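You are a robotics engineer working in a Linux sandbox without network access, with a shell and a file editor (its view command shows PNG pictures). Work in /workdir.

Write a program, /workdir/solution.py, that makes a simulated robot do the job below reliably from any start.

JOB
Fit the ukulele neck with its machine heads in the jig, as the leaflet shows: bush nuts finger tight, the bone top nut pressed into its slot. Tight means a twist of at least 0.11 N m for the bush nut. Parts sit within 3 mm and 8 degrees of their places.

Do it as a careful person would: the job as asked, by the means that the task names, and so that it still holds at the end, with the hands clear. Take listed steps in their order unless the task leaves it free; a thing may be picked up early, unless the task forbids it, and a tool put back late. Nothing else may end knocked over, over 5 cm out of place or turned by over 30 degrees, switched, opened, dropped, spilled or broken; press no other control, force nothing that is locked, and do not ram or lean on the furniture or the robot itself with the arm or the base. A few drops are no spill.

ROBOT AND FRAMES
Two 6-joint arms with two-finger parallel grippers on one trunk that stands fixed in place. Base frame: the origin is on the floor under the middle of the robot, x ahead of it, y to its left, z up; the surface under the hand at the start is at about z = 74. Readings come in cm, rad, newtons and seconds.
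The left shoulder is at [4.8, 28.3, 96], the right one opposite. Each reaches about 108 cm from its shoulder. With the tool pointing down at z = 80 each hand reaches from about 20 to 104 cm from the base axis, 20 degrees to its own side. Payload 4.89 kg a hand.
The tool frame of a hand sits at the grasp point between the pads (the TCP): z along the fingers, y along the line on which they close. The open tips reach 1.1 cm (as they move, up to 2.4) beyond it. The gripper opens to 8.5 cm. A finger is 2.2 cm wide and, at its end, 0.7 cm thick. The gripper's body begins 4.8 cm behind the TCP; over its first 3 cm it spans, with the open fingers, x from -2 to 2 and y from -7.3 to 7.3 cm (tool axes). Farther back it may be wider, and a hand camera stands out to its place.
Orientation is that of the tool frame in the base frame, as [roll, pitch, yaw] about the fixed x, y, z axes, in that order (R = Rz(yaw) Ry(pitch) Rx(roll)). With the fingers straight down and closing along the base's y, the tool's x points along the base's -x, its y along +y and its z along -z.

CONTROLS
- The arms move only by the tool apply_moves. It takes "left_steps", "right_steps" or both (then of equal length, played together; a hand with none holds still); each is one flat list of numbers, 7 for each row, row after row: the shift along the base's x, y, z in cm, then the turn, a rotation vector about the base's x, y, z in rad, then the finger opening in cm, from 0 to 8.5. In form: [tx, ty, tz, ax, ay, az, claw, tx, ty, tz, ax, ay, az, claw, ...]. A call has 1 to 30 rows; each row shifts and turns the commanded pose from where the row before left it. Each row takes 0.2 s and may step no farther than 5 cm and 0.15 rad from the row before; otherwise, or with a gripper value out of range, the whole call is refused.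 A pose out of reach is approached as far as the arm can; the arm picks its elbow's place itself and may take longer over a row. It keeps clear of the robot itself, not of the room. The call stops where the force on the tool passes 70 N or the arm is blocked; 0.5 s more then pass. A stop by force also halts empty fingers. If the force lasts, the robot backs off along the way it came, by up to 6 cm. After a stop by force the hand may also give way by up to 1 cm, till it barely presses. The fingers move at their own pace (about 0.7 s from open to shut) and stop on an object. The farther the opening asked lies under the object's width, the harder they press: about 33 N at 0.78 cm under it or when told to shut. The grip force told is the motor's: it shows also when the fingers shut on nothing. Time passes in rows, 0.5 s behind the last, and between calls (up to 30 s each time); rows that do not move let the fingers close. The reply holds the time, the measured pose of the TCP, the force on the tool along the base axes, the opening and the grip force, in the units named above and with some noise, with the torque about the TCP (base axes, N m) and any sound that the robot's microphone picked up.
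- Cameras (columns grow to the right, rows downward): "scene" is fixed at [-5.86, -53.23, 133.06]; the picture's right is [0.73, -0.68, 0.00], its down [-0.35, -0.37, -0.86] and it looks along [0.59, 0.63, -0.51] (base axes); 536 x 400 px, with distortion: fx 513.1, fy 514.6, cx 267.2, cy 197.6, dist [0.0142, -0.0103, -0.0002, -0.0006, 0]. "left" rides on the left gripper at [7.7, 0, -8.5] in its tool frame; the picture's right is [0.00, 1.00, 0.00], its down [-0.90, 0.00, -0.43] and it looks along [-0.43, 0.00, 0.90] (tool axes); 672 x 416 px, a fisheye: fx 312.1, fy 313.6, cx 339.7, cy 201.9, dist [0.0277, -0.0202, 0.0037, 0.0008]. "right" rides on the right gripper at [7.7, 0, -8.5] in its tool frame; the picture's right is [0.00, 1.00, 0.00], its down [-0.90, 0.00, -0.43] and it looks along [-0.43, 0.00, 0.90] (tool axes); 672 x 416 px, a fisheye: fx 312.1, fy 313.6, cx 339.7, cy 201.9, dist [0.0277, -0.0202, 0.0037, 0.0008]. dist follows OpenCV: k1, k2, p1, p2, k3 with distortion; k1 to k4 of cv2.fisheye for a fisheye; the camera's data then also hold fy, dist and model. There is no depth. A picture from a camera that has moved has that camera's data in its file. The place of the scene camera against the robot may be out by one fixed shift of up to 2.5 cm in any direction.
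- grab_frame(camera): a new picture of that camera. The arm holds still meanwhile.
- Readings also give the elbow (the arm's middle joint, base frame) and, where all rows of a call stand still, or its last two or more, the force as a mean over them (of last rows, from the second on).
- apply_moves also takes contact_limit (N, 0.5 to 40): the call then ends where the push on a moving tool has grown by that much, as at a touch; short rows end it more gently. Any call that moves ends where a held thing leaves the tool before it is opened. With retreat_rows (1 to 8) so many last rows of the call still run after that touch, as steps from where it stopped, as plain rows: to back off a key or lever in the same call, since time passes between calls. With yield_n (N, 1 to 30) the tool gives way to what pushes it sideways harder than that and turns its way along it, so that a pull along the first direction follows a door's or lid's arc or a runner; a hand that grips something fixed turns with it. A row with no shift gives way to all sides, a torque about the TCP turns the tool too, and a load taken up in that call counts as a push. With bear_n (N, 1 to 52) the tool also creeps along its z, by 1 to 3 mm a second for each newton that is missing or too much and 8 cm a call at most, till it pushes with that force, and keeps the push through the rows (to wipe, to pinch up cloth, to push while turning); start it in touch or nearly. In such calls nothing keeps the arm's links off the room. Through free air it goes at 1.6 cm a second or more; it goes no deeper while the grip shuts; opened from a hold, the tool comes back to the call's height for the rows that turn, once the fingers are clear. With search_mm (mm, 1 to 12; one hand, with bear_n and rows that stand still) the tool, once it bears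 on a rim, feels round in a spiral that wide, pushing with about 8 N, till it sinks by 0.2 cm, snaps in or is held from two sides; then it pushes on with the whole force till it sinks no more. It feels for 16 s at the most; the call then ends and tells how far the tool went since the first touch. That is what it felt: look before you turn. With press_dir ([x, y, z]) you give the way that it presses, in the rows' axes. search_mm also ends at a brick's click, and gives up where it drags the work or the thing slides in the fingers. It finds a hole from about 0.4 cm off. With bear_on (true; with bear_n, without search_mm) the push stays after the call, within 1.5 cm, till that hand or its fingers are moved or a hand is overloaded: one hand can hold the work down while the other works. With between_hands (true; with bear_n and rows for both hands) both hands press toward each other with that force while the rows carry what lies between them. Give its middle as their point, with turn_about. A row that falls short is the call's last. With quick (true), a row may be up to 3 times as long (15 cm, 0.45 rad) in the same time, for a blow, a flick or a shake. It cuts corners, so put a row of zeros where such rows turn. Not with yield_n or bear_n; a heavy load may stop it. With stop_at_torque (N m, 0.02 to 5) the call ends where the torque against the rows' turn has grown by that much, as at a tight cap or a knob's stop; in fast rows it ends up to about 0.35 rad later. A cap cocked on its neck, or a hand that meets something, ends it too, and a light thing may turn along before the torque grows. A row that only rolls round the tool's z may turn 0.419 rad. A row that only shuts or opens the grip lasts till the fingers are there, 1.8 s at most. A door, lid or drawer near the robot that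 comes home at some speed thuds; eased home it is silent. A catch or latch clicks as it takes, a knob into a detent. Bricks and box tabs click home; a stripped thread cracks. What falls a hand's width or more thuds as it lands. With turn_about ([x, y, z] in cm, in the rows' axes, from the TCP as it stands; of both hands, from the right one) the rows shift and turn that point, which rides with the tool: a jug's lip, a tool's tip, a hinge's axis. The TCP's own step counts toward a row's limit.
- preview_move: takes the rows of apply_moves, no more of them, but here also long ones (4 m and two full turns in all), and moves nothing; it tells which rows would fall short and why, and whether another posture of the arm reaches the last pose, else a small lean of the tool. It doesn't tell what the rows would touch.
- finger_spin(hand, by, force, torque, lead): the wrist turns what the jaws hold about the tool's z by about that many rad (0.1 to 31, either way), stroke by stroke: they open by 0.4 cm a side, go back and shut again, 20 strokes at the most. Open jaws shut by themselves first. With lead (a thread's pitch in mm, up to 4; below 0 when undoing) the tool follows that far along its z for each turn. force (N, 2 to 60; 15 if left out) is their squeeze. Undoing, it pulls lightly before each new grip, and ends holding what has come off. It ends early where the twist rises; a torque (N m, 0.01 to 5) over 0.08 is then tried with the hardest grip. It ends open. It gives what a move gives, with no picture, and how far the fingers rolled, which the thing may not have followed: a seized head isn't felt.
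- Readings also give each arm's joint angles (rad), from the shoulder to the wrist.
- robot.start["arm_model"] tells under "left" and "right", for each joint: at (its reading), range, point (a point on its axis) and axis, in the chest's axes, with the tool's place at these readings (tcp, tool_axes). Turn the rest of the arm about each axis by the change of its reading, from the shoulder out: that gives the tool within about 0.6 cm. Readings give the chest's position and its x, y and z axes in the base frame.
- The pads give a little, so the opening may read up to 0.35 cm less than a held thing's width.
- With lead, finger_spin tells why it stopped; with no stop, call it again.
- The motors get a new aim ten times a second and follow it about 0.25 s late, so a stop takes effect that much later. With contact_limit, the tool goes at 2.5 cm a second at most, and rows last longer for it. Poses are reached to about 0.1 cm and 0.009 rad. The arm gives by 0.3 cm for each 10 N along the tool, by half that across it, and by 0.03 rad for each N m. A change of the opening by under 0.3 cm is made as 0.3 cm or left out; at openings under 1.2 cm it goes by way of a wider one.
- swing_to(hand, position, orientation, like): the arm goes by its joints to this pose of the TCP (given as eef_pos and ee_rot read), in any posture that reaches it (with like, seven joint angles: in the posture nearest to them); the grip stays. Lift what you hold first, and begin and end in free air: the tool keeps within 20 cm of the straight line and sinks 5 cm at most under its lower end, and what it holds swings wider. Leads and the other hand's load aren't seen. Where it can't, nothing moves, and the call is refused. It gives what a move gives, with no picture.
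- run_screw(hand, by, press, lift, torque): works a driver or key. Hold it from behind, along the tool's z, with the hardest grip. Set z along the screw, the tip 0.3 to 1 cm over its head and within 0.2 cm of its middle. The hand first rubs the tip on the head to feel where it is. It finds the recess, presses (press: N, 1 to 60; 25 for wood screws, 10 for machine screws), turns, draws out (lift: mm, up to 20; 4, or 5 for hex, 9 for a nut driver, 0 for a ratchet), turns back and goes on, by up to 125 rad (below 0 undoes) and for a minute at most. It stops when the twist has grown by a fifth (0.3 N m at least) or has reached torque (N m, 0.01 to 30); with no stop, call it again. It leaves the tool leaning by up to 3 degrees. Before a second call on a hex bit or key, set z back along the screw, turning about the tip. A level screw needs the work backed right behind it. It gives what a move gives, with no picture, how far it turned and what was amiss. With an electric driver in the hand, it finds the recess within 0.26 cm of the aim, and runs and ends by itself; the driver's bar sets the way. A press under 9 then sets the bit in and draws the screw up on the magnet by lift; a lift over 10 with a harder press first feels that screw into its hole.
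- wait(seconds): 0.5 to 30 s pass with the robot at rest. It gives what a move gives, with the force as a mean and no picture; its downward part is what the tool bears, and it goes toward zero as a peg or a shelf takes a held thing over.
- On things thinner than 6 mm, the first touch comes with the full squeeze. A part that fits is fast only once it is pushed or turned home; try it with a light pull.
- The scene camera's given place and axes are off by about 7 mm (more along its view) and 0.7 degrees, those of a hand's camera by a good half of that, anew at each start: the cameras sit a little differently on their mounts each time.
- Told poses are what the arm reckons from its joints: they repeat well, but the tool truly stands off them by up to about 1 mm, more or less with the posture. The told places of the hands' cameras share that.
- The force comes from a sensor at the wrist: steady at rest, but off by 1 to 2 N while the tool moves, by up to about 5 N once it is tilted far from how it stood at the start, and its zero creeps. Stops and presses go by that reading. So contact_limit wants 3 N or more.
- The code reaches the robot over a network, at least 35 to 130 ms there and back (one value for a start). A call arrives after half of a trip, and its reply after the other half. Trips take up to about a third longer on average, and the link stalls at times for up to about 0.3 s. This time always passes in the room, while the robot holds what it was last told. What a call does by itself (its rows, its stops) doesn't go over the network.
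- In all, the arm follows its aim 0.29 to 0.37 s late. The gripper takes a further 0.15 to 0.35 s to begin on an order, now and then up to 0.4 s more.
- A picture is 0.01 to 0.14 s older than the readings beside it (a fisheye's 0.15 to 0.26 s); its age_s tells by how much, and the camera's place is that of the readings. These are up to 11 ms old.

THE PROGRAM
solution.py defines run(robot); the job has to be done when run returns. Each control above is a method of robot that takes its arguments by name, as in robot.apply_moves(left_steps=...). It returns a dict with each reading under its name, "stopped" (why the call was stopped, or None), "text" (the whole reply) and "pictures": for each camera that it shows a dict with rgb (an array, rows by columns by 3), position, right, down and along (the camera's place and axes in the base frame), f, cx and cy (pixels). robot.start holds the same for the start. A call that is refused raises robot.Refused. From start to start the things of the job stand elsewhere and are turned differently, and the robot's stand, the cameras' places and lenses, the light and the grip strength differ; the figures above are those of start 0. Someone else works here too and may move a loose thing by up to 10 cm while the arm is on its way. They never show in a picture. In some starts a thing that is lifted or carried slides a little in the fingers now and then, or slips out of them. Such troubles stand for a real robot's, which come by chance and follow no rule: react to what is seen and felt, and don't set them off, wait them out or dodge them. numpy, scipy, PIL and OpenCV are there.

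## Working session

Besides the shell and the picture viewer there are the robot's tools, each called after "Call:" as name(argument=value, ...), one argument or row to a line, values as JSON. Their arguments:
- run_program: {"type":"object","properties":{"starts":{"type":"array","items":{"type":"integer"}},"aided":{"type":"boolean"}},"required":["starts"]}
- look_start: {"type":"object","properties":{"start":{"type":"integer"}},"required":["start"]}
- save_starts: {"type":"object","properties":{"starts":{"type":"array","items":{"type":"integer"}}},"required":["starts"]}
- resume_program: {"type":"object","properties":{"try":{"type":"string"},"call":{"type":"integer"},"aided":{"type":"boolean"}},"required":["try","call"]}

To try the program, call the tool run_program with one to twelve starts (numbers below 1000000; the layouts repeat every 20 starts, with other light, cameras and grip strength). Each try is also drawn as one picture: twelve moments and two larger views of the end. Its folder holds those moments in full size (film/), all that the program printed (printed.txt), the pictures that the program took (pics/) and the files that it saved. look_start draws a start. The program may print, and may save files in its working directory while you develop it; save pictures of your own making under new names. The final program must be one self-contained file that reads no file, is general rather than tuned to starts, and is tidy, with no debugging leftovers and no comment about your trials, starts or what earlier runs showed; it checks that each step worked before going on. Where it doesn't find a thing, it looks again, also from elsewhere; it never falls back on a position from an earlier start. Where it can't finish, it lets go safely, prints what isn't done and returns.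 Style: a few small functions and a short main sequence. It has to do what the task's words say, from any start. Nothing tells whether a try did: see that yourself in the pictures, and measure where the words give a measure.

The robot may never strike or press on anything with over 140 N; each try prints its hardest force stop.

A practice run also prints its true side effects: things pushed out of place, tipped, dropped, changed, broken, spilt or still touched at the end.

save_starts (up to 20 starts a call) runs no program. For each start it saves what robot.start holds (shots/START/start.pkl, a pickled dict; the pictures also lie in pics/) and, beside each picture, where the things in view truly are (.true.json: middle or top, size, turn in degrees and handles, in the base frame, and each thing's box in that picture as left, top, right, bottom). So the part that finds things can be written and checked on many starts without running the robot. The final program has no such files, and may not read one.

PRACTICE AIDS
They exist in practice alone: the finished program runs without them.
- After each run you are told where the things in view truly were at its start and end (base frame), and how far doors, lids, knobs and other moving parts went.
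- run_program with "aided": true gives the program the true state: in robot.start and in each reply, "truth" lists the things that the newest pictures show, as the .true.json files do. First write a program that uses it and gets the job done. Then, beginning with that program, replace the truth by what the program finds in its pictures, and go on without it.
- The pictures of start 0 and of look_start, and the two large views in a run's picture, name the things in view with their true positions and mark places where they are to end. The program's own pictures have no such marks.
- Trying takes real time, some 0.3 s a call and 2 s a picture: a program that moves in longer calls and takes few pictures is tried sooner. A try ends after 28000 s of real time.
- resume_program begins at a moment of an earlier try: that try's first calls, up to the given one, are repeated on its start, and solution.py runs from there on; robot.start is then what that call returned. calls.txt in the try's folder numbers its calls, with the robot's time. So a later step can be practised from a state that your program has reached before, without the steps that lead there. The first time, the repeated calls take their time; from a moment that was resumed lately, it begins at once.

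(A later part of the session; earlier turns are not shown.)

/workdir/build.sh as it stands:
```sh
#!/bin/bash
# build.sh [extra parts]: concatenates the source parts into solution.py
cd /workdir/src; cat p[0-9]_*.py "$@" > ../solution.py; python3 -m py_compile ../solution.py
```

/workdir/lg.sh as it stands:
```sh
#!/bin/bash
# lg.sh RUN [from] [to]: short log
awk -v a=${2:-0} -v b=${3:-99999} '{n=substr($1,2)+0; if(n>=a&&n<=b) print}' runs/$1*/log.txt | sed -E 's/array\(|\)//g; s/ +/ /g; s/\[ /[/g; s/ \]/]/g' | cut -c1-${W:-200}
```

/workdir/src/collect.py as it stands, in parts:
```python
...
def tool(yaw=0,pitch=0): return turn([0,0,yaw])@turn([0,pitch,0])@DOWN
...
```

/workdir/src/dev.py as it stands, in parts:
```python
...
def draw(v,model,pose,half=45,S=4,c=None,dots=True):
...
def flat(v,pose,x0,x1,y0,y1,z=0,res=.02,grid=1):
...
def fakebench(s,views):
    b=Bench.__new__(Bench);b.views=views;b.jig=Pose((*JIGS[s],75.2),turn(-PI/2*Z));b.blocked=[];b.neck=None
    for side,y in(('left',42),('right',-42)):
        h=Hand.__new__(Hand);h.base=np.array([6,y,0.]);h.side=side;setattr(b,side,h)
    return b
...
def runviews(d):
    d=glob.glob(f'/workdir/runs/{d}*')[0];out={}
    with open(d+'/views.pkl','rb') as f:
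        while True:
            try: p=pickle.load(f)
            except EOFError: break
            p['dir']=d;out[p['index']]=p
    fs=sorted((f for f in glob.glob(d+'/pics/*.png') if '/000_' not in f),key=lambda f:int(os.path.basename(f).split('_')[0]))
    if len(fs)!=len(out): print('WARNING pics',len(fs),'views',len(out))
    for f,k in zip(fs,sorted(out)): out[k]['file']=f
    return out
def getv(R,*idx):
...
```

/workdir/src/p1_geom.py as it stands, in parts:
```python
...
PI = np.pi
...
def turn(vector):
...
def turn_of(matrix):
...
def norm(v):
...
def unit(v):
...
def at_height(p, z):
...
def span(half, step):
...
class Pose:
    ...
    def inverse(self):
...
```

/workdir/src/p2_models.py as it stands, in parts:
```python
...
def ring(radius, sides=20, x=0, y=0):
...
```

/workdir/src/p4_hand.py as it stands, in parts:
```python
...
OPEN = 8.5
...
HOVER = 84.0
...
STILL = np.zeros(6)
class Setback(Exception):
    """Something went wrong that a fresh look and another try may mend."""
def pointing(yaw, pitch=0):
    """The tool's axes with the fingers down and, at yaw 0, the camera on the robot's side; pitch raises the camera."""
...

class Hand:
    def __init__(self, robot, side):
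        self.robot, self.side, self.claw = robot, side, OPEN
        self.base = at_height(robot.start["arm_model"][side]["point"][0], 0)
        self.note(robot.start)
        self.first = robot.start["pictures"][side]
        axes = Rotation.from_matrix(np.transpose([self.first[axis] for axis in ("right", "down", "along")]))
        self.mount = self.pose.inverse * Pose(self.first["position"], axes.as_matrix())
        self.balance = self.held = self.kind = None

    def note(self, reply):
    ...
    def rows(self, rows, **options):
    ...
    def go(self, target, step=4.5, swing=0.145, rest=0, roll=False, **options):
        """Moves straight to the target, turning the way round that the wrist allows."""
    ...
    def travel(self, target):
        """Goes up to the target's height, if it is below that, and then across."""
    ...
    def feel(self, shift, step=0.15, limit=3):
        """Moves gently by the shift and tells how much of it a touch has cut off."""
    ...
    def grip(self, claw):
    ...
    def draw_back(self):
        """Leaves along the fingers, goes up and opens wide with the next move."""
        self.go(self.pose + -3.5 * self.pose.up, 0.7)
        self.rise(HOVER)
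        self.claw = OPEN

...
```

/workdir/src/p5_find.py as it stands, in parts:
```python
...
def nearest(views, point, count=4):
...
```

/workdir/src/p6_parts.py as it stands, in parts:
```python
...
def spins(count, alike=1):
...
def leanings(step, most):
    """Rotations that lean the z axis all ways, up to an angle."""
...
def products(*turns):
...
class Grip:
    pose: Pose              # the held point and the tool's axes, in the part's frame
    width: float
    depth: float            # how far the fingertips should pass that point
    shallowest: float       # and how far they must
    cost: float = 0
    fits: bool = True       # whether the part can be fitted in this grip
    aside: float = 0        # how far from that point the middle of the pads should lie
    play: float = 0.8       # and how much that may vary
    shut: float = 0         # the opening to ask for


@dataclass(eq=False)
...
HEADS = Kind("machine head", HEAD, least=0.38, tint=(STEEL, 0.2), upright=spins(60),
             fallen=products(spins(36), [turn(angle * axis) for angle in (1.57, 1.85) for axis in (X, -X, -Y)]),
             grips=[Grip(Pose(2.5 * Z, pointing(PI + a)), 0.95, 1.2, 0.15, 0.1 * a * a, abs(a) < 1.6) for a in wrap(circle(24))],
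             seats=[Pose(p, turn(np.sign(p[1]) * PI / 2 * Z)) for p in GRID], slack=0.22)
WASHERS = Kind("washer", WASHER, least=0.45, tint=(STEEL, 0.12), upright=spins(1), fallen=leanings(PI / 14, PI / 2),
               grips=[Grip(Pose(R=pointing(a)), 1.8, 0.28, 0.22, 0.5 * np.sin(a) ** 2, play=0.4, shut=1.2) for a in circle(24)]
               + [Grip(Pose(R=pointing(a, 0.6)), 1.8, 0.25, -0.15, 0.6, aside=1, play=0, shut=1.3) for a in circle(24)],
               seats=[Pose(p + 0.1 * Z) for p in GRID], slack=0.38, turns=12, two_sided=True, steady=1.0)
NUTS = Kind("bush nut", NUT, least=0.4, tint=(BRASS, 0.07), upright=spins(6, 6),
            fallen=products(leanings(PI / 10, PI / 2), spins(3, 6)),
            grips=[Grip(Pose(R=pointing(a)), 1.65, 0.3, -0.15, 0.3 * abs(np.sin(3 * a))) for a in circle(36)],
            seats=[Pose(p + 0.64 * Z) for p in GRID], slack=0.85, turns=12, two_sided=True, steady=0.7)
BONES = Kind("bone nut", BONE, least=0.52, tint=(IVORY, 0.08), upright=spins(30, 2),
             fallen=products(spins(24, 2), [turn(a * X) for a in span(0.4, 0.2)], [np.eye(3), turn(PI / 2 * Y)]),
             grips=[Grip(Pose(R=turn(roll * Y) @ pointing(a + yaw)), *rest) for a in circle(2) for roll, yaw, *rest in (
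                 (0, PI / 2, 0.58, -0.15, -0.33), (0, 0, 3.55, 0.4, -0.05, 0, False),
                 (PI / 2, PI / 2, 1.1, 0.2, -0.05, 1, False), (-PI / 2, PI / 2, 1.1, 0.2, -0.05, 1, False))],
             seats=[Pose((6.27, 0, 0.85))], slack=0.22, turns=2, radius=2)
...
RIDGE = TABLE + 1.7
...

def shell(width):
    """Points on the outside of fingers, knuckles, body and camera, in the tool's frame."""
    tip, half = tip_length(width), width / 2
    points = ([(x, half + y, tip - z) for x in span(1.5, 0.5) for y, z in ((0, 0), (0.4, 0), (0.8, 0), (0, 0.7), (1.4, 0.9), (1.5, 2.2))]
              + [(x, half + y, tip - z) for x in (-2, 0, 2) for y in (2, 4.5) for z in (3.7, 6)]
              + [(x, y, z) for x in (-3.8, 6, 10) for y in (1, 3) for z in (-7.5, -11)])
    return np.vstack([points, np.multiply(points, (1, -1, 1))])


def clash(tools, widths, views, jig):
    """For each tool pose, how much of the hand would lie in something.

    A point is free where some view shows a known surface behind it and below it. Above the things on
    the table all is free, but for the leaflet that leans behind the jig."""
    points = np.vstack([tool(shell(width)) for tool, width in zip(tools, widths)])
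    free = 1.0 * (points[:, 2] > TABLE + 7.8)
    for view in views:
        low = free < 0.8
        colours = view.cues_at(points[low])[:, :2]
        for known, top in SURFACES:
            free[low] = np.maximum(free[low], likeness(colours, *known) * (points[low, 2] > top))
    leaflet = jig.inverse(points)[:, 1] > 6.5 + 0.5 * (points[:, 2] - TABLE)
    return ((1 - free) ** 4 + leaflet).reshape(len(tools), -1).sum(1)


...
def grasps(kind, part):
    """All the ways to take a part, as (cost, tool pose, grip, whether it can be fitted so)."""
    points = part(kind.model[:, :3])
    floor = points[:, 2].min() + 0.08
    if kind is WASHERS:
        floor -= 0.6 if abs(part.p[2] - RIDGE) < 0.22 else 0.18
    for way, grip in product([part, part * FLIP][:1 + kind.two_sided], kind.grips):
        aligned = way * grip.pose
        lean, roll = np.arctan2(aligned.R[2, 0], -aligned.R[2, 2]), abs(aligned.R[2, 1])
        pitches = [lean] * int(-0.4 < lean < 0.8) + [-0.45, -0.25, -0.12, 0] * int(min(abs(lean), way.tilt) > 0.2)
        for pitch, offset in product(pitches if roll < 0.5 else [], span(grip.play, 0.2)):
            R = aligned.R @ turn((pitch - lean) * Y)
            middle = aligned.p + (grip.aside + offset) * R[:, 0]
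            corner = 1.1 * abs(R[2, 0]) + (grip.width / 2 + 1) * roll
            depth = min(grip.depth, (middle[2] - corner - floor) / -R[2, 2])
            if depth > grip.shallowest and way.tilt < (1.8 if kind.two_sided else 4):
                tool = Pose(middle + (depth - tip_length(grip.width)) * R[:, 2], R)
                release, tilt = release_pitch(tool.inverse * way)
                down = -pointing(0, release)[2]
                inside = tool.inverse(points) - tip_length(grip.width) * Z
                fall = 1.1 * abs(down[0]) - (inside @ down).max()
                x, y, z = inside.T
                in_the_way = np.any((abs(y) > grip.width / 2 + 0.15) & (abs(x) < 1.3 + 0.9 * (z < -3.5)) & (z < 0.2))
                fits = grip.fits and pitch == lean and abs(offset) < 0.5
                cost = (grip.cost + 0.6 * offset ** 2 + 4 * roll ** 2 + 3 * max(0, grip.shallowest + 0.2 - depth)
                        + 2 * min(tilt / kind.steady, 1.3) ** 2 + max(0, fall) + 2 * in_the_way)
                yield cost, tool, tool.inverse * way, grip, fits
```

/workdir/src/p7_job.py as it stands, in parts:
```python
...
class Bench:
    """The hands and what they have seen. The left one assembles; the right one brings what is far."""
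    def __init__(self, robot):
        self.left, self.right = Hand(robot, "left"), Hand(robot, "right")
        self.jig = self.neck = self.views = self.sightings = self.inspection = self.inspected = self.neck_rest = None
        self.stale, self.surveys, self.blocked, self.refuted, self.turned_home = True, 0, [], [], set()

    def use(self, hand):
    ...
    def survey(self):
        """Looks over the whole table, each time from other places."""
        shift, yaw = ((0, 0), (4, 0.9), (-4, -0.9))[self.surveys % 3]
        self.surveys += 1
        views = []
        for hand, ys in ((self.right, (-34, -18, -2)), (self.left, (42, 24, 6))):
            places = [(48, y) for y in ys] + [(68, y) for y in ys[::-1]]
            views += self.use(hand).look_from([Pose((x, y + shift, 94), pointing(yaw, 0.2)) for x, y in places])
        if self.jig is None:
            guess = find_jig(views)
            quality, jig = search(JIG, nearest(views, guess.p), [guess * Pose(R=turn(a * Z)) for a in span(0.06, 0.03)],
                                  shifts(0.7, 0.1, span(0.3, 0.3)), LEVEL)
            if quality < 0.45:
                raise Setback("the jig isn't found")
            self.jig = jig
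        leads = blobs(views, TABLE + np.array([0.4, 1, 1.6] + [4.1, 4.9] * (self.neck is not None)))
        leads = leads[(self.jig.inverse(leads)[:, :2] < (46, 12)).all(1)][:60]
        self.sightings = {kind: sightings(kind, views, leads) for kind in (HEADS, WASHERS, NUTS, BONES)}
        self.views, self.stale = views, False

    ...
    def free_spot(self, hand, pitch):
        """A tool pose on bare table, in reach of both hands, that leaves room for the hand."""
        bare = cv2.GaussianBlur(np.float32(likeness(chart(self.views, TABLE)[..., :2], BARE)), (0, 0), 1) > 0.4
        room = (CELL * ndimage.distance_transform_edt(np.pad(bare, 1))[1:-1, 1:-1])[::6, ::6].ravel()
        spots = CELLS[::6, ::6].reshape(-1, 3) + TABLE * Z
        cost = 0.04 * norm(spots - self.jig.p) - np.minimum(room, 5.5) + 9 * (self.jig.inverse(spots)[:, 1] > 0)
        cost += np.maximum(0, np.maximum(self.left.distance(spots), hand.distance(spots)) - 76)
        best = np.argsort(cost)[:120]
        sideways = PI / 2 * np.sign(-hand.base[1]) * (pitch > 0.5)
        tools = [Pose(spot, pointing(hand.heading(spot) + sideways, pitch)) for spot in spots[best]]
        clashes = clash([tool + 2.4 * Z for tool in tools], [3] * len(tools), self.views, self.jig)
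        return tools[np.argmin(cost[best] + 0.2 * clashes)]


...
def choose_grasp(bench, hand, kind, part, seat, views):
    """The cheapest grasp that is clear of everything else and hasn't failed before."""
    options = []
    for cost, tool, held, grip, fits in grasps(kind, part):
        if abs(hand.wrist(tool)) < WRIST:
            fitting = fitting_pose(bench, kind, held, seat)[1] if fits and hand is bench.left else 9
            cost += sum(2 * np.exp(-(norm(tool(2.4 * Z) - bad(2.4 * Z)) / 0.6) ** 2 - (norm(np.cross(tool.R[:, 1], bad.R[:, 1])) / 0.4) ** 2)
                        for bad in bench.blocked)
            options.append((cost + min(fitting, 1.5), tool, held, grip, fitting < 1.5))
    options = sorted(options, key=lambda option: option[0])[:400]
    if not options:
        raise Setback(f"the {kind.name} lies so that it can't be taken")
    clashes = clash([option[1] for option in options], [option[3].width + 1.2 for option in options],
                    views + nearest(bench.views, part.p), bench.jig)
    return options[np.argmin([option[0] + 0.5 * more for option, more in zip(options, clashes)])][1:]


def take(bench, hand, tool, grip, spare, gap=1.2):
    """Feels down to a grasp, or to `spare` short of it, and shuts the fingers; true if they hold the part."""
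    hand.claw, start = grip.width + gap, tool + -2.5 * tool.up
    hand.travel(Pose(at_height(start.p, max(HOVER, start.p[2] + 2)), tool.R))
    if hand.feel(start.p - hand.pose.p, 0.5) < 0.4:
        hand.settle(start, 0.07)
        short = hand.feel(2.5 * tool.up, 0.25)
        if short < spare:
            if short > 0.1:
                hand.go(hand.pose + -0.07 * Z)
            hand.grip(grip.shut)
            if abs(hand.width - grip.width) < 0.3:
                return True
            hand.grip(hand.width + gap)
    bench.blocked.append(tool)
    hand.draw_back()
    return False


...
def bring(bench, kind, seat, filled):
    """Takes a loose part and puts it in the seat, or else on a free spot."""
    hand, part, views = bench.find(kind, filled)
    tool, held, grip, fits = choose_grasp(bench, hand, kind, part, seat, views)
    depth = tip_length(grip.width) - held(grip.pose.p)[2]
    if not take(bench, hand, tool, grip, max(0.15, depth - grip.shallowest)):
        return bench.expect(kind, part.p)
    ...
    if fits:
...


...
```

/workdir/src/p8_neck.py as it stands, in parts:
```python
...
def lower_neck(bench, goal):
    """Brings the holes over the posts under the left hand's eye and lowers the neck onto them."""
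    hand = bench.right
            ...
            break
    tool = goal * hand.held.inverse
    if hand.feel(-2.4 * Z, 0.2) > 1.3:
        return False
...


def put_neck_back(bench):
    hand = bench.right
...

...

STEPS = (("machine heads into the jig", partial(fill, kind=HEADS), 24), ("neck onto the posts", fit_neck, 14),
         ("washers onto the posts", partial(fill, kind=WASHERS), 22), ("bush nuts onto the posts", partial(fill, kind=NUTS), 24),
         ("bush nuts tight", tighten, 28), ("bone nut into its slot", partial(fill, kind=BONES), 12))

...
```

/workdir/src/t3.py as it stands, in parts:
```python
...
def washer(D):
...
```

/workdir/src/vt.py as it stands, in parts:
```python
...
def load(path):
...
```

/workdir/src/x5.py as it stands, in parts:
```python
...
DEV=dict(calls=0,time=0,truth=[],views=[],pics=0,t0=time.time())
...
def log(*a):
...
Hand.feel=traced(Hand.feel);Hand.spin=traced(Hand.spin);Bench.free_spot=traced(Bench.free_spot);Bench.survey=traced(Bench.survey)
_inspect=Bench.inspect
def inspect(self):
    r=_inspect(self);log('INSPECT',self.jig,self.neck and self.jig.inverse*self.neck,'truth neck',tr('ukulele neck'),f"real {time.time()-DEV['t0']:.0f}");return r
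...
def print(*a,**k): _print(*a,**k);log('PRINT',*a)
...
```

```bash
cd /workdir; cp -r src src_bak2; python3 - <<'E'
import re
def sub(f,a,b):
    s=open('src/'+f).read();assert s.count(a)==1,(f,a,s.count(a));open('src/'+f,'w').write(s.replace(a,b))
sub('p7_job.py',"""        leads = leads[(self.jig.inverse(leads)[:, :2] < (46, 12)).all(1)][:60]
""","""        leads = [lead for lead in leads[(self.jig.inverse(leads)[:, :2] < (46, 12)).all(1)][:60] if nearest(views, lead)]
""")
sub('p6_parts.py',"""fallen=products(spins(36), [turn(angle * axis) for angle in (1.57, 1.85) for axis in (X, -X, -Y)]),""",
"""fallen=products(spins(36), leanings(0.3, 0.3) + [turn(a * axis) for a in (1.57, 1.85) for axis in (X, -X, -Y)]),""")
sub('p6_parts.py',"""    shut: float = 0         # the opening to ask for
""","""    shut: float = 0         # the opening to ask for
    beyond: float = 0       # how much farther to feel for the ground
""")
sub('p6_parts.py',"aside=1, play=0, shut=1.3)","aside=1, play=0, shut=1.3, beyond=0.4)")
sub('p7_job.py',"""    hand.claw, start = grip.width + gap, tool + -2.5 * tool.up
""","""    hand.claw, start = grip.width + gap, tool + 2.5 * way_out(tool)
""")
sub('p7_job.py',"""        short = hand.feel(2.5 * tool.up, 0.25)
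        if short < spare:
""","""        short = hand.feel(-(2.5 + grip.beyond) * way_out(tool), 0.25)
        if short < spare + grip.beyond:
""")
sub('p4_hand.py',"""class Hand:
""",'''def way_out(tool):
    """The steepest direction in which the pads slide off a part."""
    return unit(Z - tool.R[2, 1] * tool.R[:, 1])


class Hand:
''')
sub('p4_hand.py',"""        self.go(self.pose + -3.5 * self.pose.up, 0.7)
""","""        self.go(self.pose + 3.5 * way_out(self.pose), 0.7)
""")
sub('p4_hand.py','"""Leaves along the fingers, goes up and opens wide with the next move."""','"""Slides the pads off a part, goes up and opens wide with the next move."""')
s=open('src/p8_neck.py').read()
a=s.index("    tool = goal * hand.held.inverse\n");b=s.index("def put_neck_back")
s=s[:a]+'''    floor = (goal * hand.held.inverse).p[2]
    hand.feel((floor - 0.3 - hand.pose.p[2]) * Z, 0.15)
    for radius in (0.08, 0.13, 0.18, 0.24):
        if hand.pose.p[2] > floor + 0.2:
            path = [(0, 0), *ring(radius, 8), (radius, 0)] + [(0, 0)] * 6
            hand.rows([np.r_[step, 0, 0, 0, 0] for step in np.diff(path, axis=0)], bear_n=6)
    return hand.pose.p[2] < floor + 0.6


'''+s[b:]
s=s.replace('"""Brings the holes over the posts under the left hand\'s eye and lowers the neck onto them."""','"""Brings the holes over the posts under the left hand\'s eye and lowers the neck, circling where it catches."""')
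open('src/p8_neck.py','w').write(s)
sub('x5.py',"_inspect=Bench.inspect\n","""_settle=Hand.settle
def _s(self,target,within=0.04):
    n=DEV['calls'];DEV['trace']=[];DEV['target']=(self.side,target);_settle(self,target,within);DEV['target']=None
    if DEV['calls']-n>4: log('   settle',within,DEV['trace'])
Hand.settle=_s
_rows=Hand.rows
def _r(self,rows,**o):
    _rows(self,rows,**o)
    if 'bear_n' in o: log('   bear',o,self.pose)
    if DEV.get('target'): t=DEV['target'][1];DEV['trace'].append(' '.join('%d'%round(v) for v in np.r_[100*(self.pose.p-t.p)[:2],1000*norm(turn_of(t.R@self.pose.R.T))]))
Hand.rows=_r
_inspect=Bench.inspect
""")
E
cat > src/x10.py <<'E'

# ---- dev: go on from the middle of an earlier try
_run2=run
def run(robot):
    global STEPS
    r=robot.apply_moves(left_steps=[0,0,0,0,0,0,8.5]*5,right_steps=[0,0,0,0,0,0,8.5]*5)
    pics={s:robot.grab_frame(camera=s)['pictures'][s] for s in('left','right')}
    robot.start=dict(r,pictures=pics,arm_model={s:dict(point=[(6,y,0)]) for s,y in(('left',42),('right',-42))})
    def first(bench): bench.inspect();bench.stale=True;return True
    STEPS=(('first',first,1),)+STEPS[FROM:UPTO]
    _run2(robot)
E
echo "FROM,UPTO=2,3" > src/x11.py; ./build.sh x5.py x10.py x11.py; python3 lint.py; python3 -c "
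import pickle
for s in (0,5,14): print(pickle.load(open(f'/workdir/shots/{s}/start.pkl','rb'))['arm_model']['left']['point'][0])"; ./lg.sh 037_start54 409 420; sed -n 409,416p runs/037_start54/calls.txt
```

```text
unused globals ['os']
unused attrs ['__repr__'] []
[6.0, 42.0, 0.0]
[6.0, 42.0, 0.0]
[6.0, 42.0, 0.0]
[409 672s] take -> True
[411 676s] !! apply_moves stopped in row 9 (left hand: the held thing left the tool; the commanded pose is now the measured one []
[411 676s] PRINT Trying again: stopped in row 9 (left hand: the held thing left the tool; the commanded pose is now the measured one
409 672.5 s apply_moves
410 674.2 s apply_moves
411 676.5 s apply_moves
412 677.6 s apply_moves
413 680.1 s apply_moves
414 683.6 s apply_moves
415 685.9 s apply_moves
416 685.9 s grab_frame
```

Call:
resume_program(
  try="037_start54",
  call=412,
  aided=true,
)

```text
start 54: the program ran to its end; ended at 721 s after 33 calls; force stops 0; side effects: none; picture: runs/040_start54/film.png
truly, at the start (base frame, cm): ukulele neck middle [55.0, -20.4, 76.5], turned -92.0 degrees; machine head middle [63.8, 21.7, 76.3], turned -53.0 degrees; bush washer middle [63.3, -2.5, 75.7], turned -90.0 degrees; machine head middle [61.2, 12.2, 76.3], turned -176.0 degrees; bush washer middle [63.3, -6.7, 75.7], turned -90.0 degrees; machine head middle [51.0, 30.3, 76.3], turned 47.0 degrees; bush washer middle [63.3, -10.9, 75.7], turned -90.0 degrees; machine head middle [62.9, 4.0, 76.3], turned -179.0 degrees; bush washer middle [63.3, -15.1, 75.7], turned -90.0 degrees; bush nut middle [45.3, 3.3, 74.4], turned -91.0 degrees; bush nut middle [45.0, -5.6, 74.4], turned 143.0 degrees; bush nut middle [67.4, 5.8, 74.4], turned -59.0 degrees; bone top nut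 middle [65.7, -24.1, 75.0], turned -150.0 degrees; fittings board middle [61.5, -11.5, 74.8], turned -90.0 degrees; new board middle [62.5, -45.0, 75.2], turned -90.0 degrees; back plate middle [72.0, -43.0, 74.8], turned -90.0 degrees
truly, at the end (base frame, cm): ukulele neck middle [73.9, -0.1, 77.5], turned -90.0 degrees; machine head middle [70.4, 12.2, 77.5], turned 90.0 degrees; bush washer middle [63.3, -2.5, 75.7], turned -90.0 degrees; machine head middle [77.5, 11.9, 77.5], turned -90.0 degrees; bush washer middle [63.3, -6.7, 75.7], turned -90.0 degrees; machine head middle [70.4, 17.4, 77.5], turned 90.0 degrees; bush washer middle [73.4, 20.0, 77.8], turned -18.0 degrees; machine head middle [77.5, 17.1, 77.5], turned -90.0 degrees; bush washer middle [63.3, -15.1, 75.7], turned -90.0 degrees; bush nut middle [45.3, 3.3, 74.4], turned -91.0 degrees; bush nut middle [45.0, -5.6, 74.4], turned 143.0 degrees; bush nut middle [67.4, 5.8, 74.4], turned -59.0 degrees; bush nut middle [56.4, -24.4, 74.4], turned -73.0 degrees; bone top nut middle [65.7, -24.1, 75.0], turned -150.0 degrees; blue mailer right front ear middle [50.3, 56.3, 74.1], turned to -0.0 degrees (shut 90.0, open 0.0); blue mailer right inner wall middle [58.2, 48.9, 74.1], turned to -0.0 degrees (shut 90.0, open 0.0)
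truly, parts that move: blue mailer right front ear turns from 90 (shut) to 0 (open) degrees: -0 at the start, -0 to -0 on the way, -0 at the end; blue mailer right inner wall turns from 90 (shut) to 0 (open) degrees: -0 at the start, -0 to -0 on the way, -0 at the end; blue mailer right wall top turns from 90 (shut) to 0 (open) degrees: -0 at the start, -0 to -0 on the way, -0 at the end
Trying again: the jig isn't found
Not done: first; washers onto the posts
```

```bash
cd /workdir; ./lg.sh 040_start54 | grep -v -E "seated|INSPECT|search (inspect|check)|survey" | cut -c1-200 | sed -E 's/\[#[0-9#,]+\] \[[-0-9., ]+\] \[[0-9]+\] [0-9.]+ //' | head -90
```

```text
[14 698s] search camera_mount [#4] [0.86,<[0.01 0. 0.03] y-0.1 t0.6>]
[28 714s] search camera_mount [#18] [0.87,<[-0.03 -0.32 0.35] y0.1 t1.1>]
[28 714s] PRINT Trying again: the jig isn't found
[28 714s] PRINT Not done: first; washers onto the posts
[30 721s] END real 786
```

```bash
cd /workdir; cat >> src/x10.py <<'E'
_bench2=Bench.__init__
def _b2(self,robot): _bench2(self,robot);self.jig=Pose((*JIGAT,75.2),turn(-PI/2*Z)) if JIGAT else None
Bench.__init__=_b2
E
echo "FROM,UPTO,JIGAT=2,3,(73.91,14.65)" > src/x11.py; ./build.sh x5.py x10.py x11.py
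cat > an.sh <<'E'
#!/bin/bash
# an.sh RUN [from] [to]: the unusual lines of a log
./lg.sh "$@" | grep -v -E "seated|INSPECT|search (inspect|check|camera|survey|locate_neck|fit_neck)|survey|take -> True|check_hold -> True|choose_grasp.*t180.0>,grip[0-9.]*,True\]|take_neck -> None|feel.*> -?0\.[01]" | sed -E 's/\[#[0-9#,]+\] \[[-0-9., ]+\] \[[0-9]+\] [0-9.]+ //; s/(feel [a-z]+) \[.*, (-?[0-9.]+) ?\] [0-9.]+/\1 \2/; s/ [0-9]+s\]/]/' | cut -c1-${W:-170}
E
chmod +x an.sh
```

```text
(no output)
```

Call:
resume_program(
  try="037_start54",
  call=412,
  aided=true,
)

```text
start 54: the program ran to its end; ended at 1458 s after 524 calls; force stops 0; side effects: none; picture: runs/041_start54/film.png
truly, at the start (base frame, cm): ukulele neck middle [55.0, -20.4, 76.5], turned -92.0 degrees; machine head middle [63.8, 21.7, 76.3], turned -53.0 degrees; bush washer middle [63.3, -2.5, 75.7], turned -90.0 degrees; machine head middle [61.2, 12.2, 76.3], turned -176.0 degrees; bush washer middle [63.3, -6.7, 75.7], turned -90.0 degrees; machine head middle [51.0, 30.3, 76.3], turned 47.0 degrees; bush washer middle [63.3, -10.9, 75.7], turned -90.0 degrees; machine head middle [62.9, 4.0, 76.3], turned -179.0 degrees; bush washer middle [63.3, -15.1, 75.7], turned -90.0 degrees; bush nut middle [45.3, 3.3, 74.4], turned -91.0 degrees; bush nut middle [45.0, -5.6, 74.4], turned 143.0 degrees; bush nut middle [67.4, 5.8, 74.4], turned -59.0 degrees; bone top nut middle [65.7, -24.1, 75.0], turned -150.0 degrees; fittings board middle [61.5, -11.5, 74.8], turned -90.0 degrees; new board middle [62.5, -45.0, 75.2], turned -90.0 degrees; back plate middle [72.0, -43.0, 74.8], turned -90.0 degrees
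truly, at the end (base frame, cm): ukulele neck middle [73.8, -0.1, 77.5], turned -91.0 degrees; machine head middle [70.4, 12.2, 77.5], turned 90.0 degrees; bush washer middle [76.0, 17.2, 77.8], turned -70.0 degrees; machine head middle [77.5, 11.9, 77.5], turned -90.0 degrees; bush washer middle [76.0, 12.0, 77.8], turned -106.0 degrees; machine head middle [70.5, 17.4, 77.5], turned 90.0 degrees; bush washer middle [72.0, 17.3, 77.8], turned 35.0 degrees; machine head middle [77.5, 17.1, 77.5], turned -90.0 degrees; bush washer middle [71.9, 12.1, 77.8], turned -123.0 degrees; bush nut middle [45.3, 3.3, 74.4], turned -91.0 degrees; bush nut middle [45.0, -5.6, 74.4], turned 143.0 degrees; bush nut middle [67.4, 5.8, 74.4], turned -59.0 degrees; bush nut middle [56.4, -24.4, 74.4], turned -73.0 degrees; bone top nut middle [65.7, -24.1, 75.0], turned -149.0 degrees; blue mailer right inner wall middle [58.2, 48.9, 74.1], turned to -0.0 degrees (shut 90.0, open 0.0); new board middle [62.5, -45.0, 75.2], turned -90.0 degrees
truly, parts that move: blue mailer right front ear turns from 90 (shut) to 0 (open) degrees: -0 at the start, -0 to -0 on the way, -0 at the end; blue mailer right inner wall turns from 90 (shut) to 0 (open) degrees: -0 at the start, -0 to -0 on the way, -0 at the end; blue mailer right wall top turns from 90 (shut) to 0 (open) degrees: -0 at the start, -0 to -0 on the way, -0 at the end; blue mailer right back ear turns from 90 (shut) to 0 (open) degrees: 0 at the start, 0 to 0 on the way, 0 at the end
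Done: first
Trying again: stopped in row 4 (left hand): the held thing left the tool; the commanded pose is now the measured one
Trying again: a washer isn't where it was last seen
Trying again: a washer isn't where it was last seen
Done: washers onto the posts
```

```bash
cd /workdir; ./an.sh 041_start54 | head -70
```

```text
[34] PRINT Done: first
[75] locate washer -> [0.81,<[63.21 -2.43 75.7] y-3.9 t0.0>]
[81] !! apply_moves stopped in row 4 (left hand: the held thing left the tool; the commanded pose is now the measured one []
[81] PRINT Trying again: stopped in row 4 (left hand: the held thing left the tool; the commanded pose is now the measured one
[122] locate washer -> [0.73,<[73.25 19.97 77.77] y-0.9 t0.0>]
[122] choose_grasp -> [<[73.26 20.41 80.19] y-90.9 t145.6>,<[-1. 0. 2.25] y-90.0 t145.6>,grip1.8,True]
[126] feel left -2.9 -> 0.37
[130] take -> False
[143] locate washer -> [0.72,<[73.29 19.83 77.74] y0.6 t0.0>]
[143] choose_grasp -> [<[73.17 20.26 80.16] y-74.4 t145.6>,<[-1. 0. 2.25] y-77.5 t145.6>,grip1.8,True]
[147] feel left -2.9 -> 1.14
[148] take -> False
[161] locate washer -> [0.72,<[73.28 19.82 77.73] y-1.2 t0.0>]
[161] choose_grasp -> [<[73.66 19.59 80.15] y148.8 t145.6>,<[-1. 0. 2.25] y145.0 t145.6>,grip1.8,True]
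[165] feel left -2.9 -> 1.65
[166] take -> False
[178] locate washer -> [0.72,<[73.29 19.83 77.76] y2.4 t0.0>]
[178] choose_grasp -> [<[73.08 19.43 80.18] y62.4 t145.6>,<[-1. 0. 2.25] y64.5 t145.6>,grip1.8,True]
[183] feel left -2.9 -> 0.29
[194] insert -> True
[209] locate washer -> [0.80,<[63.23 -15.04 75.66] y5.4 t0.0>]
[222] feel left -1.28 -> 0.32
[222] insert -> True
[237] locate washer -> [0.77,<[63.2 -6.63 75.68] y-4.9 t0.0>]
[251] !! apply_moves stopped in row 4 (left hand: the held thing left the tool; the commanded pose is now the measured one []
[251] feel left -1.5 -> 0.88
[251] insert -> False
[252] free_spot left 0.00 -> <[62.5 14.5 74.] y154.0 t180.0>
[255] feel left -4. -> 1.41
[258] set_down left washer -> None
[271] locate washer -> [-0.53,<[63.68 14.81 73.86] y-138.8 t89.2>]
[271] PRINT Trying again: a washer isn't where it was last seen
[313] locate washer -> [0.32,<[78.95 33.73 80.32] y-113.6 t90.0>]
[313] PRINT Trying again: a washer isn't where it was last seen
[353] locate washer -> [0.76,<[63.34 -0.9 74.89] y-5.6 t0.0>]
[353] choose_grasp -> [<[63. -1.18 77.31] y39.4 t145.6>,<[-1. 0. 2.25] y50.5 t145.6>,grip1.8,True]
[357] feel left -2.9 -> 1.13
[359] take -> False
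[372] locate washer -> [0.79,<[63.35 -0.9 74.82] y-3.7 t0.0>]
[372] choose_grasp -> [<[63.69 -0.61 77.24] y-138.7 t145.6>,<[-1. 0. 2.25] y-129.5 t145.6>,grip1.8,True]
[376] feel left -2.9 -> 1.29
[378] take -> False
[391] locate washer -> [0.77,<[63.35 -0.92 74.89] y-3.3 t0.0>]
[391] choose_grasp -> [<[63.72 -1.16 77.31] y146.7 t145.6>,<[-1. 0. 2.25] y145.0 t145.6>,grip1.8,True]
[395] feel left -2.9 -> 1.17
[397] take -> False
[410] locate washer -> [0.79,<[63.33 -0.91 74.87] y-3.7 t0.0>]
[410] choose_grasp -> [<[62.91 -0.77 77.29] y-18.7 t145.6>,<[-1. 0. 2.25] y-18.0 t145.6>,grip1.8,True]
[415] feel left -2.9 -> 1.08
[417] take -> False
[430] locate washer -> [0.81,<[63.35 -0.92 74.9] y-2.5 t0.0>]
[430] choose_grasp -> [<[63.79 -0.83 77.32] y-167.5 t145.6>,<[-1. -0. 2.25] y-162.0 t145.6>,grip1.8,True]
[434] feel left -2.9 -> 1.19
[436] take -> False
[449] locate washer -> [0.79,<[63.34 -0.93 74.91] y6.0 t0.0>]
[449] choose_grasp -> [<[63.08 -0.57 77.33] y-54.0 t145.6>,<[-1. 0. 2.25] y-64.5 t145.6>,grip1.8,True]
[453] feel left -2.9 -> 1.03
[455] take -> False
[468] locate washer -> [0.79,<[63.35 -0.92 74.89] y-5.3 t0.0>]
[468] choose_grasp -> [<[62.91 -1. 77.31] y9.7 t145.6>,<[-1. 0. 2.25] y18.0 t145.6>,grip1.8,True]
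[472] feel left -2.9 -> 1.12
[474] take -> False
[487] locate washer -> [0.79,<[63.38 -0.92 74.9] y-2.2 t0.0>]
[487] choose_grasp -> [<[63.48 -1.35 77.32] y102.8 t145.6>,<[-1. -0. 2.25] y102.5 t145.6>,grip1.8,True]
[491] feel left -2.9 -> 0.36
[508] settle 0.04 ['-1 5 5', '-5 -5 5', '-5 -5 5', '7 4 5', '7 4 5', '-6 -4 5', '-6 -4 5', '9 1 5', '-2 5 5']
[509] feel left -1.26 -> 0.20
[509] insert -> True
[518] PRINT Done: washers onto the posts
[521] END real 1017
```

```bash
cd /workdir; cat > src/t15.py <<'E'
from dev import *
import dev
d='/workdir/runs/041_start54';fs=sorted((f for f in glob.glob(d+'/pics/*.png')),key=lambda f:int(os.path.basename(f).split('_')[0]));print(len(fs),[os.path.basename(f) for f in fs[:6]])
R=runviews('041_start54');print(sorted(R)[:5],len(R))
E
cd src; python3 t15.py
```

```text
174 ['458_left.png', '459_right.png', '463_right.png', '465_right.png', '467_right.png', '469_right.png']
WARNING pics 174 views 172
[4, 6, 8, 10, 12] 172
```

```bash
cd /workdir; python3 - <<'E'
s=open('src/dev.py').read()
s=s.replace("    if len(fs)!=len(out): print(","    if len(fs)==len(out)+2: fs=fs[2:]\n    if len(fs)!=len(out): print(")
open('src/dev.py','w').write(s)
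E
cat > src/t15.py <<'E'
from dev import *
R=runviews('041_start54');V=getv(R,349,351,353);P=Pose((63.34,-.9,74.89))
ims=[draw(v,None,P,110,2) for v in V]+[flat(V[1],Pose((63.3,-2.5,75.6)),-5.5,5.5,-6.5,4.5,res=.025)]
cv2.imwrite('/workdir/v/a.png',np.hstack(ims))
E
cd src; python3 t15.py
```

```text
(no output)
```

View /workdir/v/a.png

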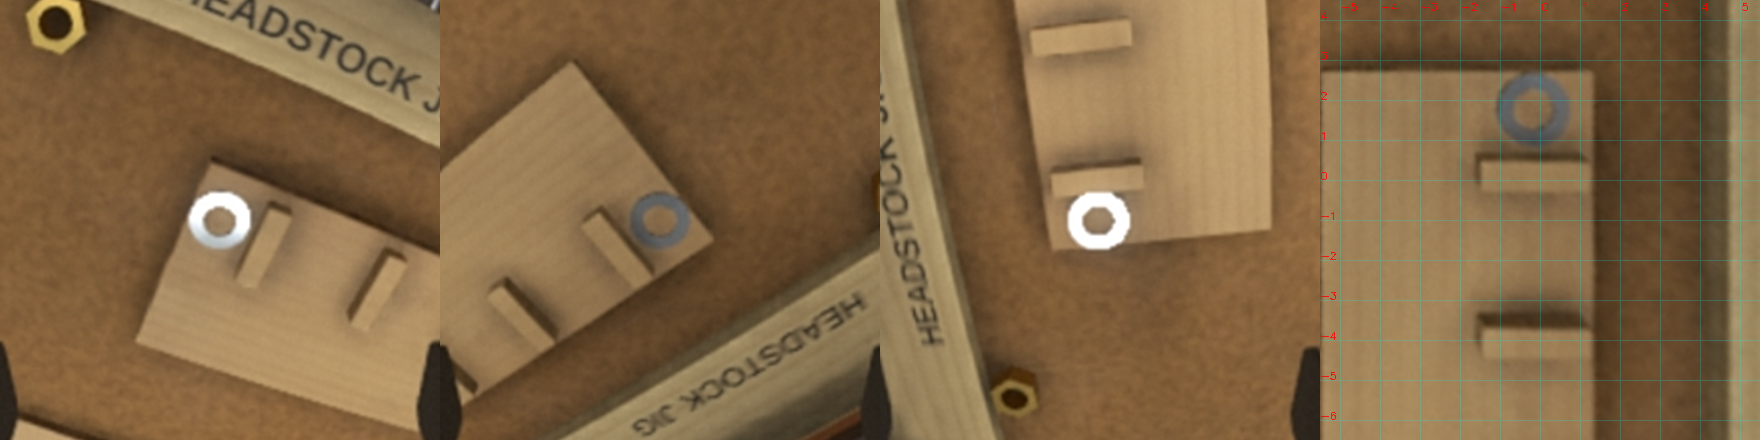

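```bash
cd /workdir; cat > src/x7.py <<'E'

def devhand(robot,side='left',claw=0.0):
    h=Hand.__new__(Hand);h.robot=robot;h.side=side;h.claw=claw;h.base=np.array([6,42. if side=='left' else -42,0]);h.held=None
    h.note(robot.apply_moves(**{side+'_steps':[0,0,0,0,0,0,claw]*2}));return h
def run(robot):
    h=devhand(robot,'left',8.5);rng=np.random.default_rng(0)
    for hop in(0,.25,.5):
      for k in range(4):
        T=Pose((rng.uniform(62,76),rng.uniform(5,22),86),pointing(rng.uniform(-2,2)));h.go(T+3*Z,rest=1);h.go(T,1,rest=2);out=[]
        e=lambda:'(%d %d %d|%d)'%(*np.rint(100*(h.pose.p-T.p)),1000*norm(turn_of(T.R@h.pose.R.T)))
        out.append(e())
        for i in range(3):
            d=(T.p-h.pose.p)*(1,1,0)
            h.rows([np.r_[d+hop*Z,0,0,0],np.r_[-hop*Z,0,0,0],STILL]);out.append(e())
        for i in range(2): h.go(h.pose+-.6*Z,.1,contact_limit=3);out.append('f'+e())
        print(hop,*out)
E
./build.sh x7.py
```

```text
(no output)
```

Call:
resume_program(
  try="037_start46",
  call=26,
)

```text
start 46: the program ran to its end; ended at 194 s after 85 calls; force stops 0; side effects: none; picture: runs/042_start46/film.png
truly, at the start (base frame, cm): ukulele neck middle [51.5, 6.7, 76.7], turned 93.0 degrees; machine head middle [61.7, 14.0, 76.3], turned -171.0 degrees; bush washer middle [63.3, -7.5, 75.7], turned -90.0 degrees; machine head middle [62.4, 25.3, 76.3], turned -164.0 degrees; bush washer middle [63.3, -11.7, 75.7], turned -90.0 degrees; machine head middle [62.5, 4.8, 76.3], turned 94.0 degrees; bush washer middle [63.3, -15.9, 75.7], turned -90.0 degrees; machine head middle [60.9, 0.1, 76.3], turned -93.0 degrees; bush washer middle [63.3, -20.1, 75.7], turned -90.0 degrees; bush nut middle [45.1, -20.4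, 74.4], turned 162.0 degrees; bush nut middle [70.1, -29.2, 74.4], turned -19.0 degrees; bush nut middle [59.8, -29.8, 74.4], turned 32.0 degrees; bush nut middle [63.5, -3.9, 74.4], turned 49.0 degrees; bone top nut middle [56.3, -18.6, 74.5], turned -172.0 degrees; address label middle [68.8, 34.0, 81.5], turned -90.0 degrees; fittings board middle [61.5, -16.5, 74.8], turned -90.0 degrees
truly, at the end (base frame, cm): ukulele neck middle [51.5, 6.7, 76.7], turned 93.0 degrees; machine head middle [61.7, 14.0, 76.3], turned -171.0 degrees; bush washer middle [63.3, -7.5, 75.7], turned -90.0 degrees; machine head middle [62.4, 25.3, 76.3], turned -164.0 degrees; bush washer middle [63.3, -11.7, 75.7], turned -90.0 degrees; machine head middle [62.5, 4.8, 76.3], turned 94.0 degrees; bush washer middle [63.3, -15.9, 75.7], turned -90.0 degrees; machine head middle [60.9, 0.1, 76.3], turned -93.0 degrees; bush washer middle [63.3, -20.1, 75.7], turned -90.0 degrees; bush nut middle [45.1, -20.4, 74.4], turned 162.0 degrees; bush nut middle [70.1, -29.2, 74.4], turned -19.0 degrees; bush nut middle [59.8, -29.8, 74.4], turned 32.0 degrees; bush nut middle [63.5, -3.9, 74.4], turned 49.0 degrees; bone top nut middle [56.3, -18.6, 74.5], turned -172.0 degrees; address label middle [68.8, 34.0, 81.5], turned -90.0 degrees; label feeder middle [73.1, 34.0, 77.7], turned -90.0 degrees
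truly, parts that move: blue mailer right front ear turns from 90 (shut) to 0 (open) degrees: -0 at the start, -0 to -0 on the way, -0 at the end; blue mailer front wall turns from 90 (shut) to 0 (open) degrees: 0 at the start, 0 to 0 on the way, 0 at the end; blue mailer right inner wall turns from 90 (shut) to 0 (open) degrees: -0 at the start, -0 to -0 on the way, -0 at the end
0 (0 7 -4|4) (0 7 -4|4) (5 -9 -4|4) (-6 -3 -2|4) f(-2 -3 -62|4) f(-3 -3 -125|4)
0 (1 0 1|5) (1 0 2|5) (1 0 2|5) (1 0 2|5) f(4 -2 -59|7) f(7 -3 -118|7)
0 (-4 -2 1|4) (-4 -2 1|4) (-4 -3 1|4) (9 1 2|4) f(7 1 -59|4) f(10 -1 -120|4)
0 (-1 0 -4|6) (-1 0 -3|6) (-1 0 -3|6) (-1 0 -3|6) f(-2 -1 -65|6) f(1 -3 -121|6)
0.25 (-3 1 4|0) (-3 1 0|0) (4 -2 5|0) (4 -2 2|0) f(-3 4 -55|0) f(-3 1 -116|0)
0.25 (1 2 -3|4) (1 2 -1|4) (0 2 -4|4) (-5 -2 -1|4) f(-3 -5 -61|4) f(-3 -4 -121|4)
0.25 (3 -3 7|6) (-2 5 7|6) (-2 5 5|6) (2 -10 4|6) f(0 -10 -56|6) f(0 -9 -113|6)
0.25 (0 -5 -2|6) (2 1 -4|6) (-8 6 -1|6) (9 -1 0|6) f(10 -5 -62|6) f(7 -2 -123|6)
0.5 (-4 4 -4|5) (2 2 -4|5) (2 -6 5|5) (-6 5 -3|5) f(-7 5 -58|5) f(-4 6 -117|5)
0.5 (0 2 0|4) (1 1 3|4) (1 0 5|4) (1 0 5|4) f(0 -2 -53|4) f(2 -4 -117|4)
0.5 (6 5 0|5) (1 2 -3|5) (2 2 -2|5) (2 1 -5|5) f(-2 -5 -59|5) f(-3 -5 -122|5)
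0.5 (-4 2 2|2) (3 -3 -2|2) (2 -3 1|2) (-6 1 2|2) f(-4 0 -64|2) f(-5 1 -121|1)
```

```bash
cd /workdir; cat > ed.py <<'E'
def sub(f,a,b,n=1):
    s=open('/workdir/src/'+f).read();assert s.count(a)==n,(f,a,s.count(a));open('/workdir/src/'+f,'w').write(s.replace(a,b))
E
python3 - <<'E'
from ed import sub
sub('p6_parts.py',"""    points = ([(x, half + y, tip - z) for x in span(1.5, 0.5) for y, z in ((0, 0), (0.4, 0), (0.8, 0), (0, 0.7), (1.4, 0.9), (1.5, 2.2))]
""","""    profile = [(0, 0), (0.4, 0), (0.8, 0), *product((0, 0.7, 1.4), (0.8, 1.5, 2.2))]
    points = ([(x, half + y, tip - z) for x in span(1.5, 0.5) for y, z in profile]
""")
sub('p6_parts.py',"def clash(tools, widths, views, jig):","def clash(bench, tools, widths, views):")
sub('p6_parts.py',"""    A point is free where some view shows a known surface behind it and below it. Above the things on
    the table all is free, but for the leaflet that leans behind the jig.\"\"\"""","""    A point is free where some view shows a known surface behind it and below it, unless that is one of
    the washers' ridges. Above the things on the table all is free, but for the leaflet behind the jig.\"\"\"""")
sub('p6_parts.py',"""    leaflet = jig.inverse(points)[:, 1]""","""    for ridge in bench.ridges:
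        free *= (abs((points - ridge) @ bench.jig.R) > (0.6, 1.55, 9)).any(1) | (points[:, 2] > RIDGE)
    leaflet = bench.jig.inverse(points)[:, 1]""")
sub('p6_parts.py',"""        floor -= 0.6 if abs(part.p[2] - RIDGE) < 0.22 else 0.18
""","""        floor -= 0.6 if on_ridge(part) else 0.18
""")
sub('p6_parts.py',"""def shell(width):""","""def on_ridge(washer):
    return abs(washer.p[2] - RIDGE) < 0.22 and washer.tilt < 0.2


def shell(width):""")
sub('p7_job.py',"clash([tool + 2.4 * Z for tool in tools], [3] * len(tools), self.views, self.jig)","clash(self, [tool + 2.4 * Z for tool in tools], [3] * len(tools), self.views)")
sub('p7_job.py',"""    clashes = clash([option[1] for option in options], [option[3].width + 1.2 for option in options],
                    views + nearest(bench.views, part.p), bench.jig)""","""    clashes = clash(bench, [option[1] for option in options], [option[3].width + 1.2 for option in options],
                    views + nearest(bench.views, part.p))""")
sub('p7_job.py',"""        self.stale, self.surveys, self.blocked, self.refuted, self.turned_home = True, 0, [], [], set()
""","""        self.stale, self.surveys, self.blocked, self.refuted, self.ridges, self.turned_home = True, 0, [], [], [], set()
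""")
sub('p7_job.py',"""    tool, held, grip, fits = choose_grasp(bench, hand, kind, part, seat, views)
""","""    if kind is WASHERS and on_ridge(part):
        bench.ridges.append(part.p)
    tool, held, grip, fits = choose_grasp(bench, hand, kind, part, seat, views)
""")
sub('p4_hand.py',"""                if not options:
                    raise""","""                if not options or "left the tool" in self.reply["stopped"]:
                    raise""")
sub('p8_neck.py',"kind=HEADS), 24)","kind=HEADS), 36)")
sub('p8_neck.py',"kind=WASHERS), 22)","kind=WASHERS), 40)")
sub('p8_neck.py',"kind=NUTS), 24)","kind=NUTS), 40)")
sub('p8_neck.py',"kind=BONES), 12)","kind=BONES), 20)")
sub('dev.py',"b.blocked=[];","b.blocked=[];b.ridges=[];")
sub('x5.py',"    if DEV['calls']-n>4: log('   settle',within,DEV['trace'])\n","")
E
cat > src/x9.py <<'E'

# ---- dev: drop parts on purpose, to practise taking them up again
TODO={HEADS:[.7,.4]}
_check=check_hold
_bench=Bench.__init__
def _b(self,robot): _bench(self,robot);DEV['bench']=self
Bench.__init__=_b
def check_hold(hand,kind):
    if TODO.get(kind):
        pitch=TODO[kind].pop();spot=DEV['bench'].free_spot(hand,0)
        hand.travel(Pose(at_height(spot.p,HOVER+1.5),pointing(spot.yaw+2*pitch-1,pitch)))
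        hand.grip(OPEN);hand.rows([STILL]*3);log('DROPPED ON PURPOSE',kind,spot);raise Setback('dropped on purpose')
    return _check(hand,kind)
E
cat > src/t15.py <<'E'
from dev import *
R=runviews('041_start54')
for idx,P in(((349,351,353),Pose((63.34,-.9,74.89))),((118,120,122),Pose((73.25,19.97,77.77)))):
    V=getv(R,*idx);b=fakebench(14,V);b.ridges=[np.array([63.21,-2.43,75.7])];t=time.time()
    for k in range(3):
        r=choose_grasp(b,b.left,WASHERS,P,Pose((72,12,77.8),b.jig.R),V);print(r[0],r[3],time.time()-t);b.blocked.append(r[0])
V=getv(R,71,73,75);b=fakebench(14,V);P=Pose((63.21,-2.43,75.7));b.ridges=[P.p];print(choose_grasp(b,b.left,WASHERS,P,Pose((72,12,77.8),b.jig.R),V)[0])
E
cd src; python3 t15.py
```

```text
<[63.34 -1.34 77.31] yaw 90.0 tilt 145.6> True 0.2786893844604492
<[63.34 -0.46 77.31] yaw -90.0 tilt 145.6> True 0.31046175956726074
<[63.12 -1.28 77.31] yaw 60.0 tilt 145.6> True 0.34270811080932617
<[73.25 20.41 80.19] yaw -90.0 tilt 145.6> True 0.22859549522399902
<[73.14 20.4  80.19] yaw -75.0 tilt 145.6> True 0.2637827396392822
<[73.14 19.54 80.19] yaw 75.0 tilt 145.6> True 0.3000152111053467
<[63.21 -2.43 77.84] yaw 180.0 tilt 180.0>
```

```bash
cd /workdir; ./build.sh x5.py x9.py; python3 lint.py
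```

```text
unused globals ['os']
unused attrs ['__repr__'] []
```

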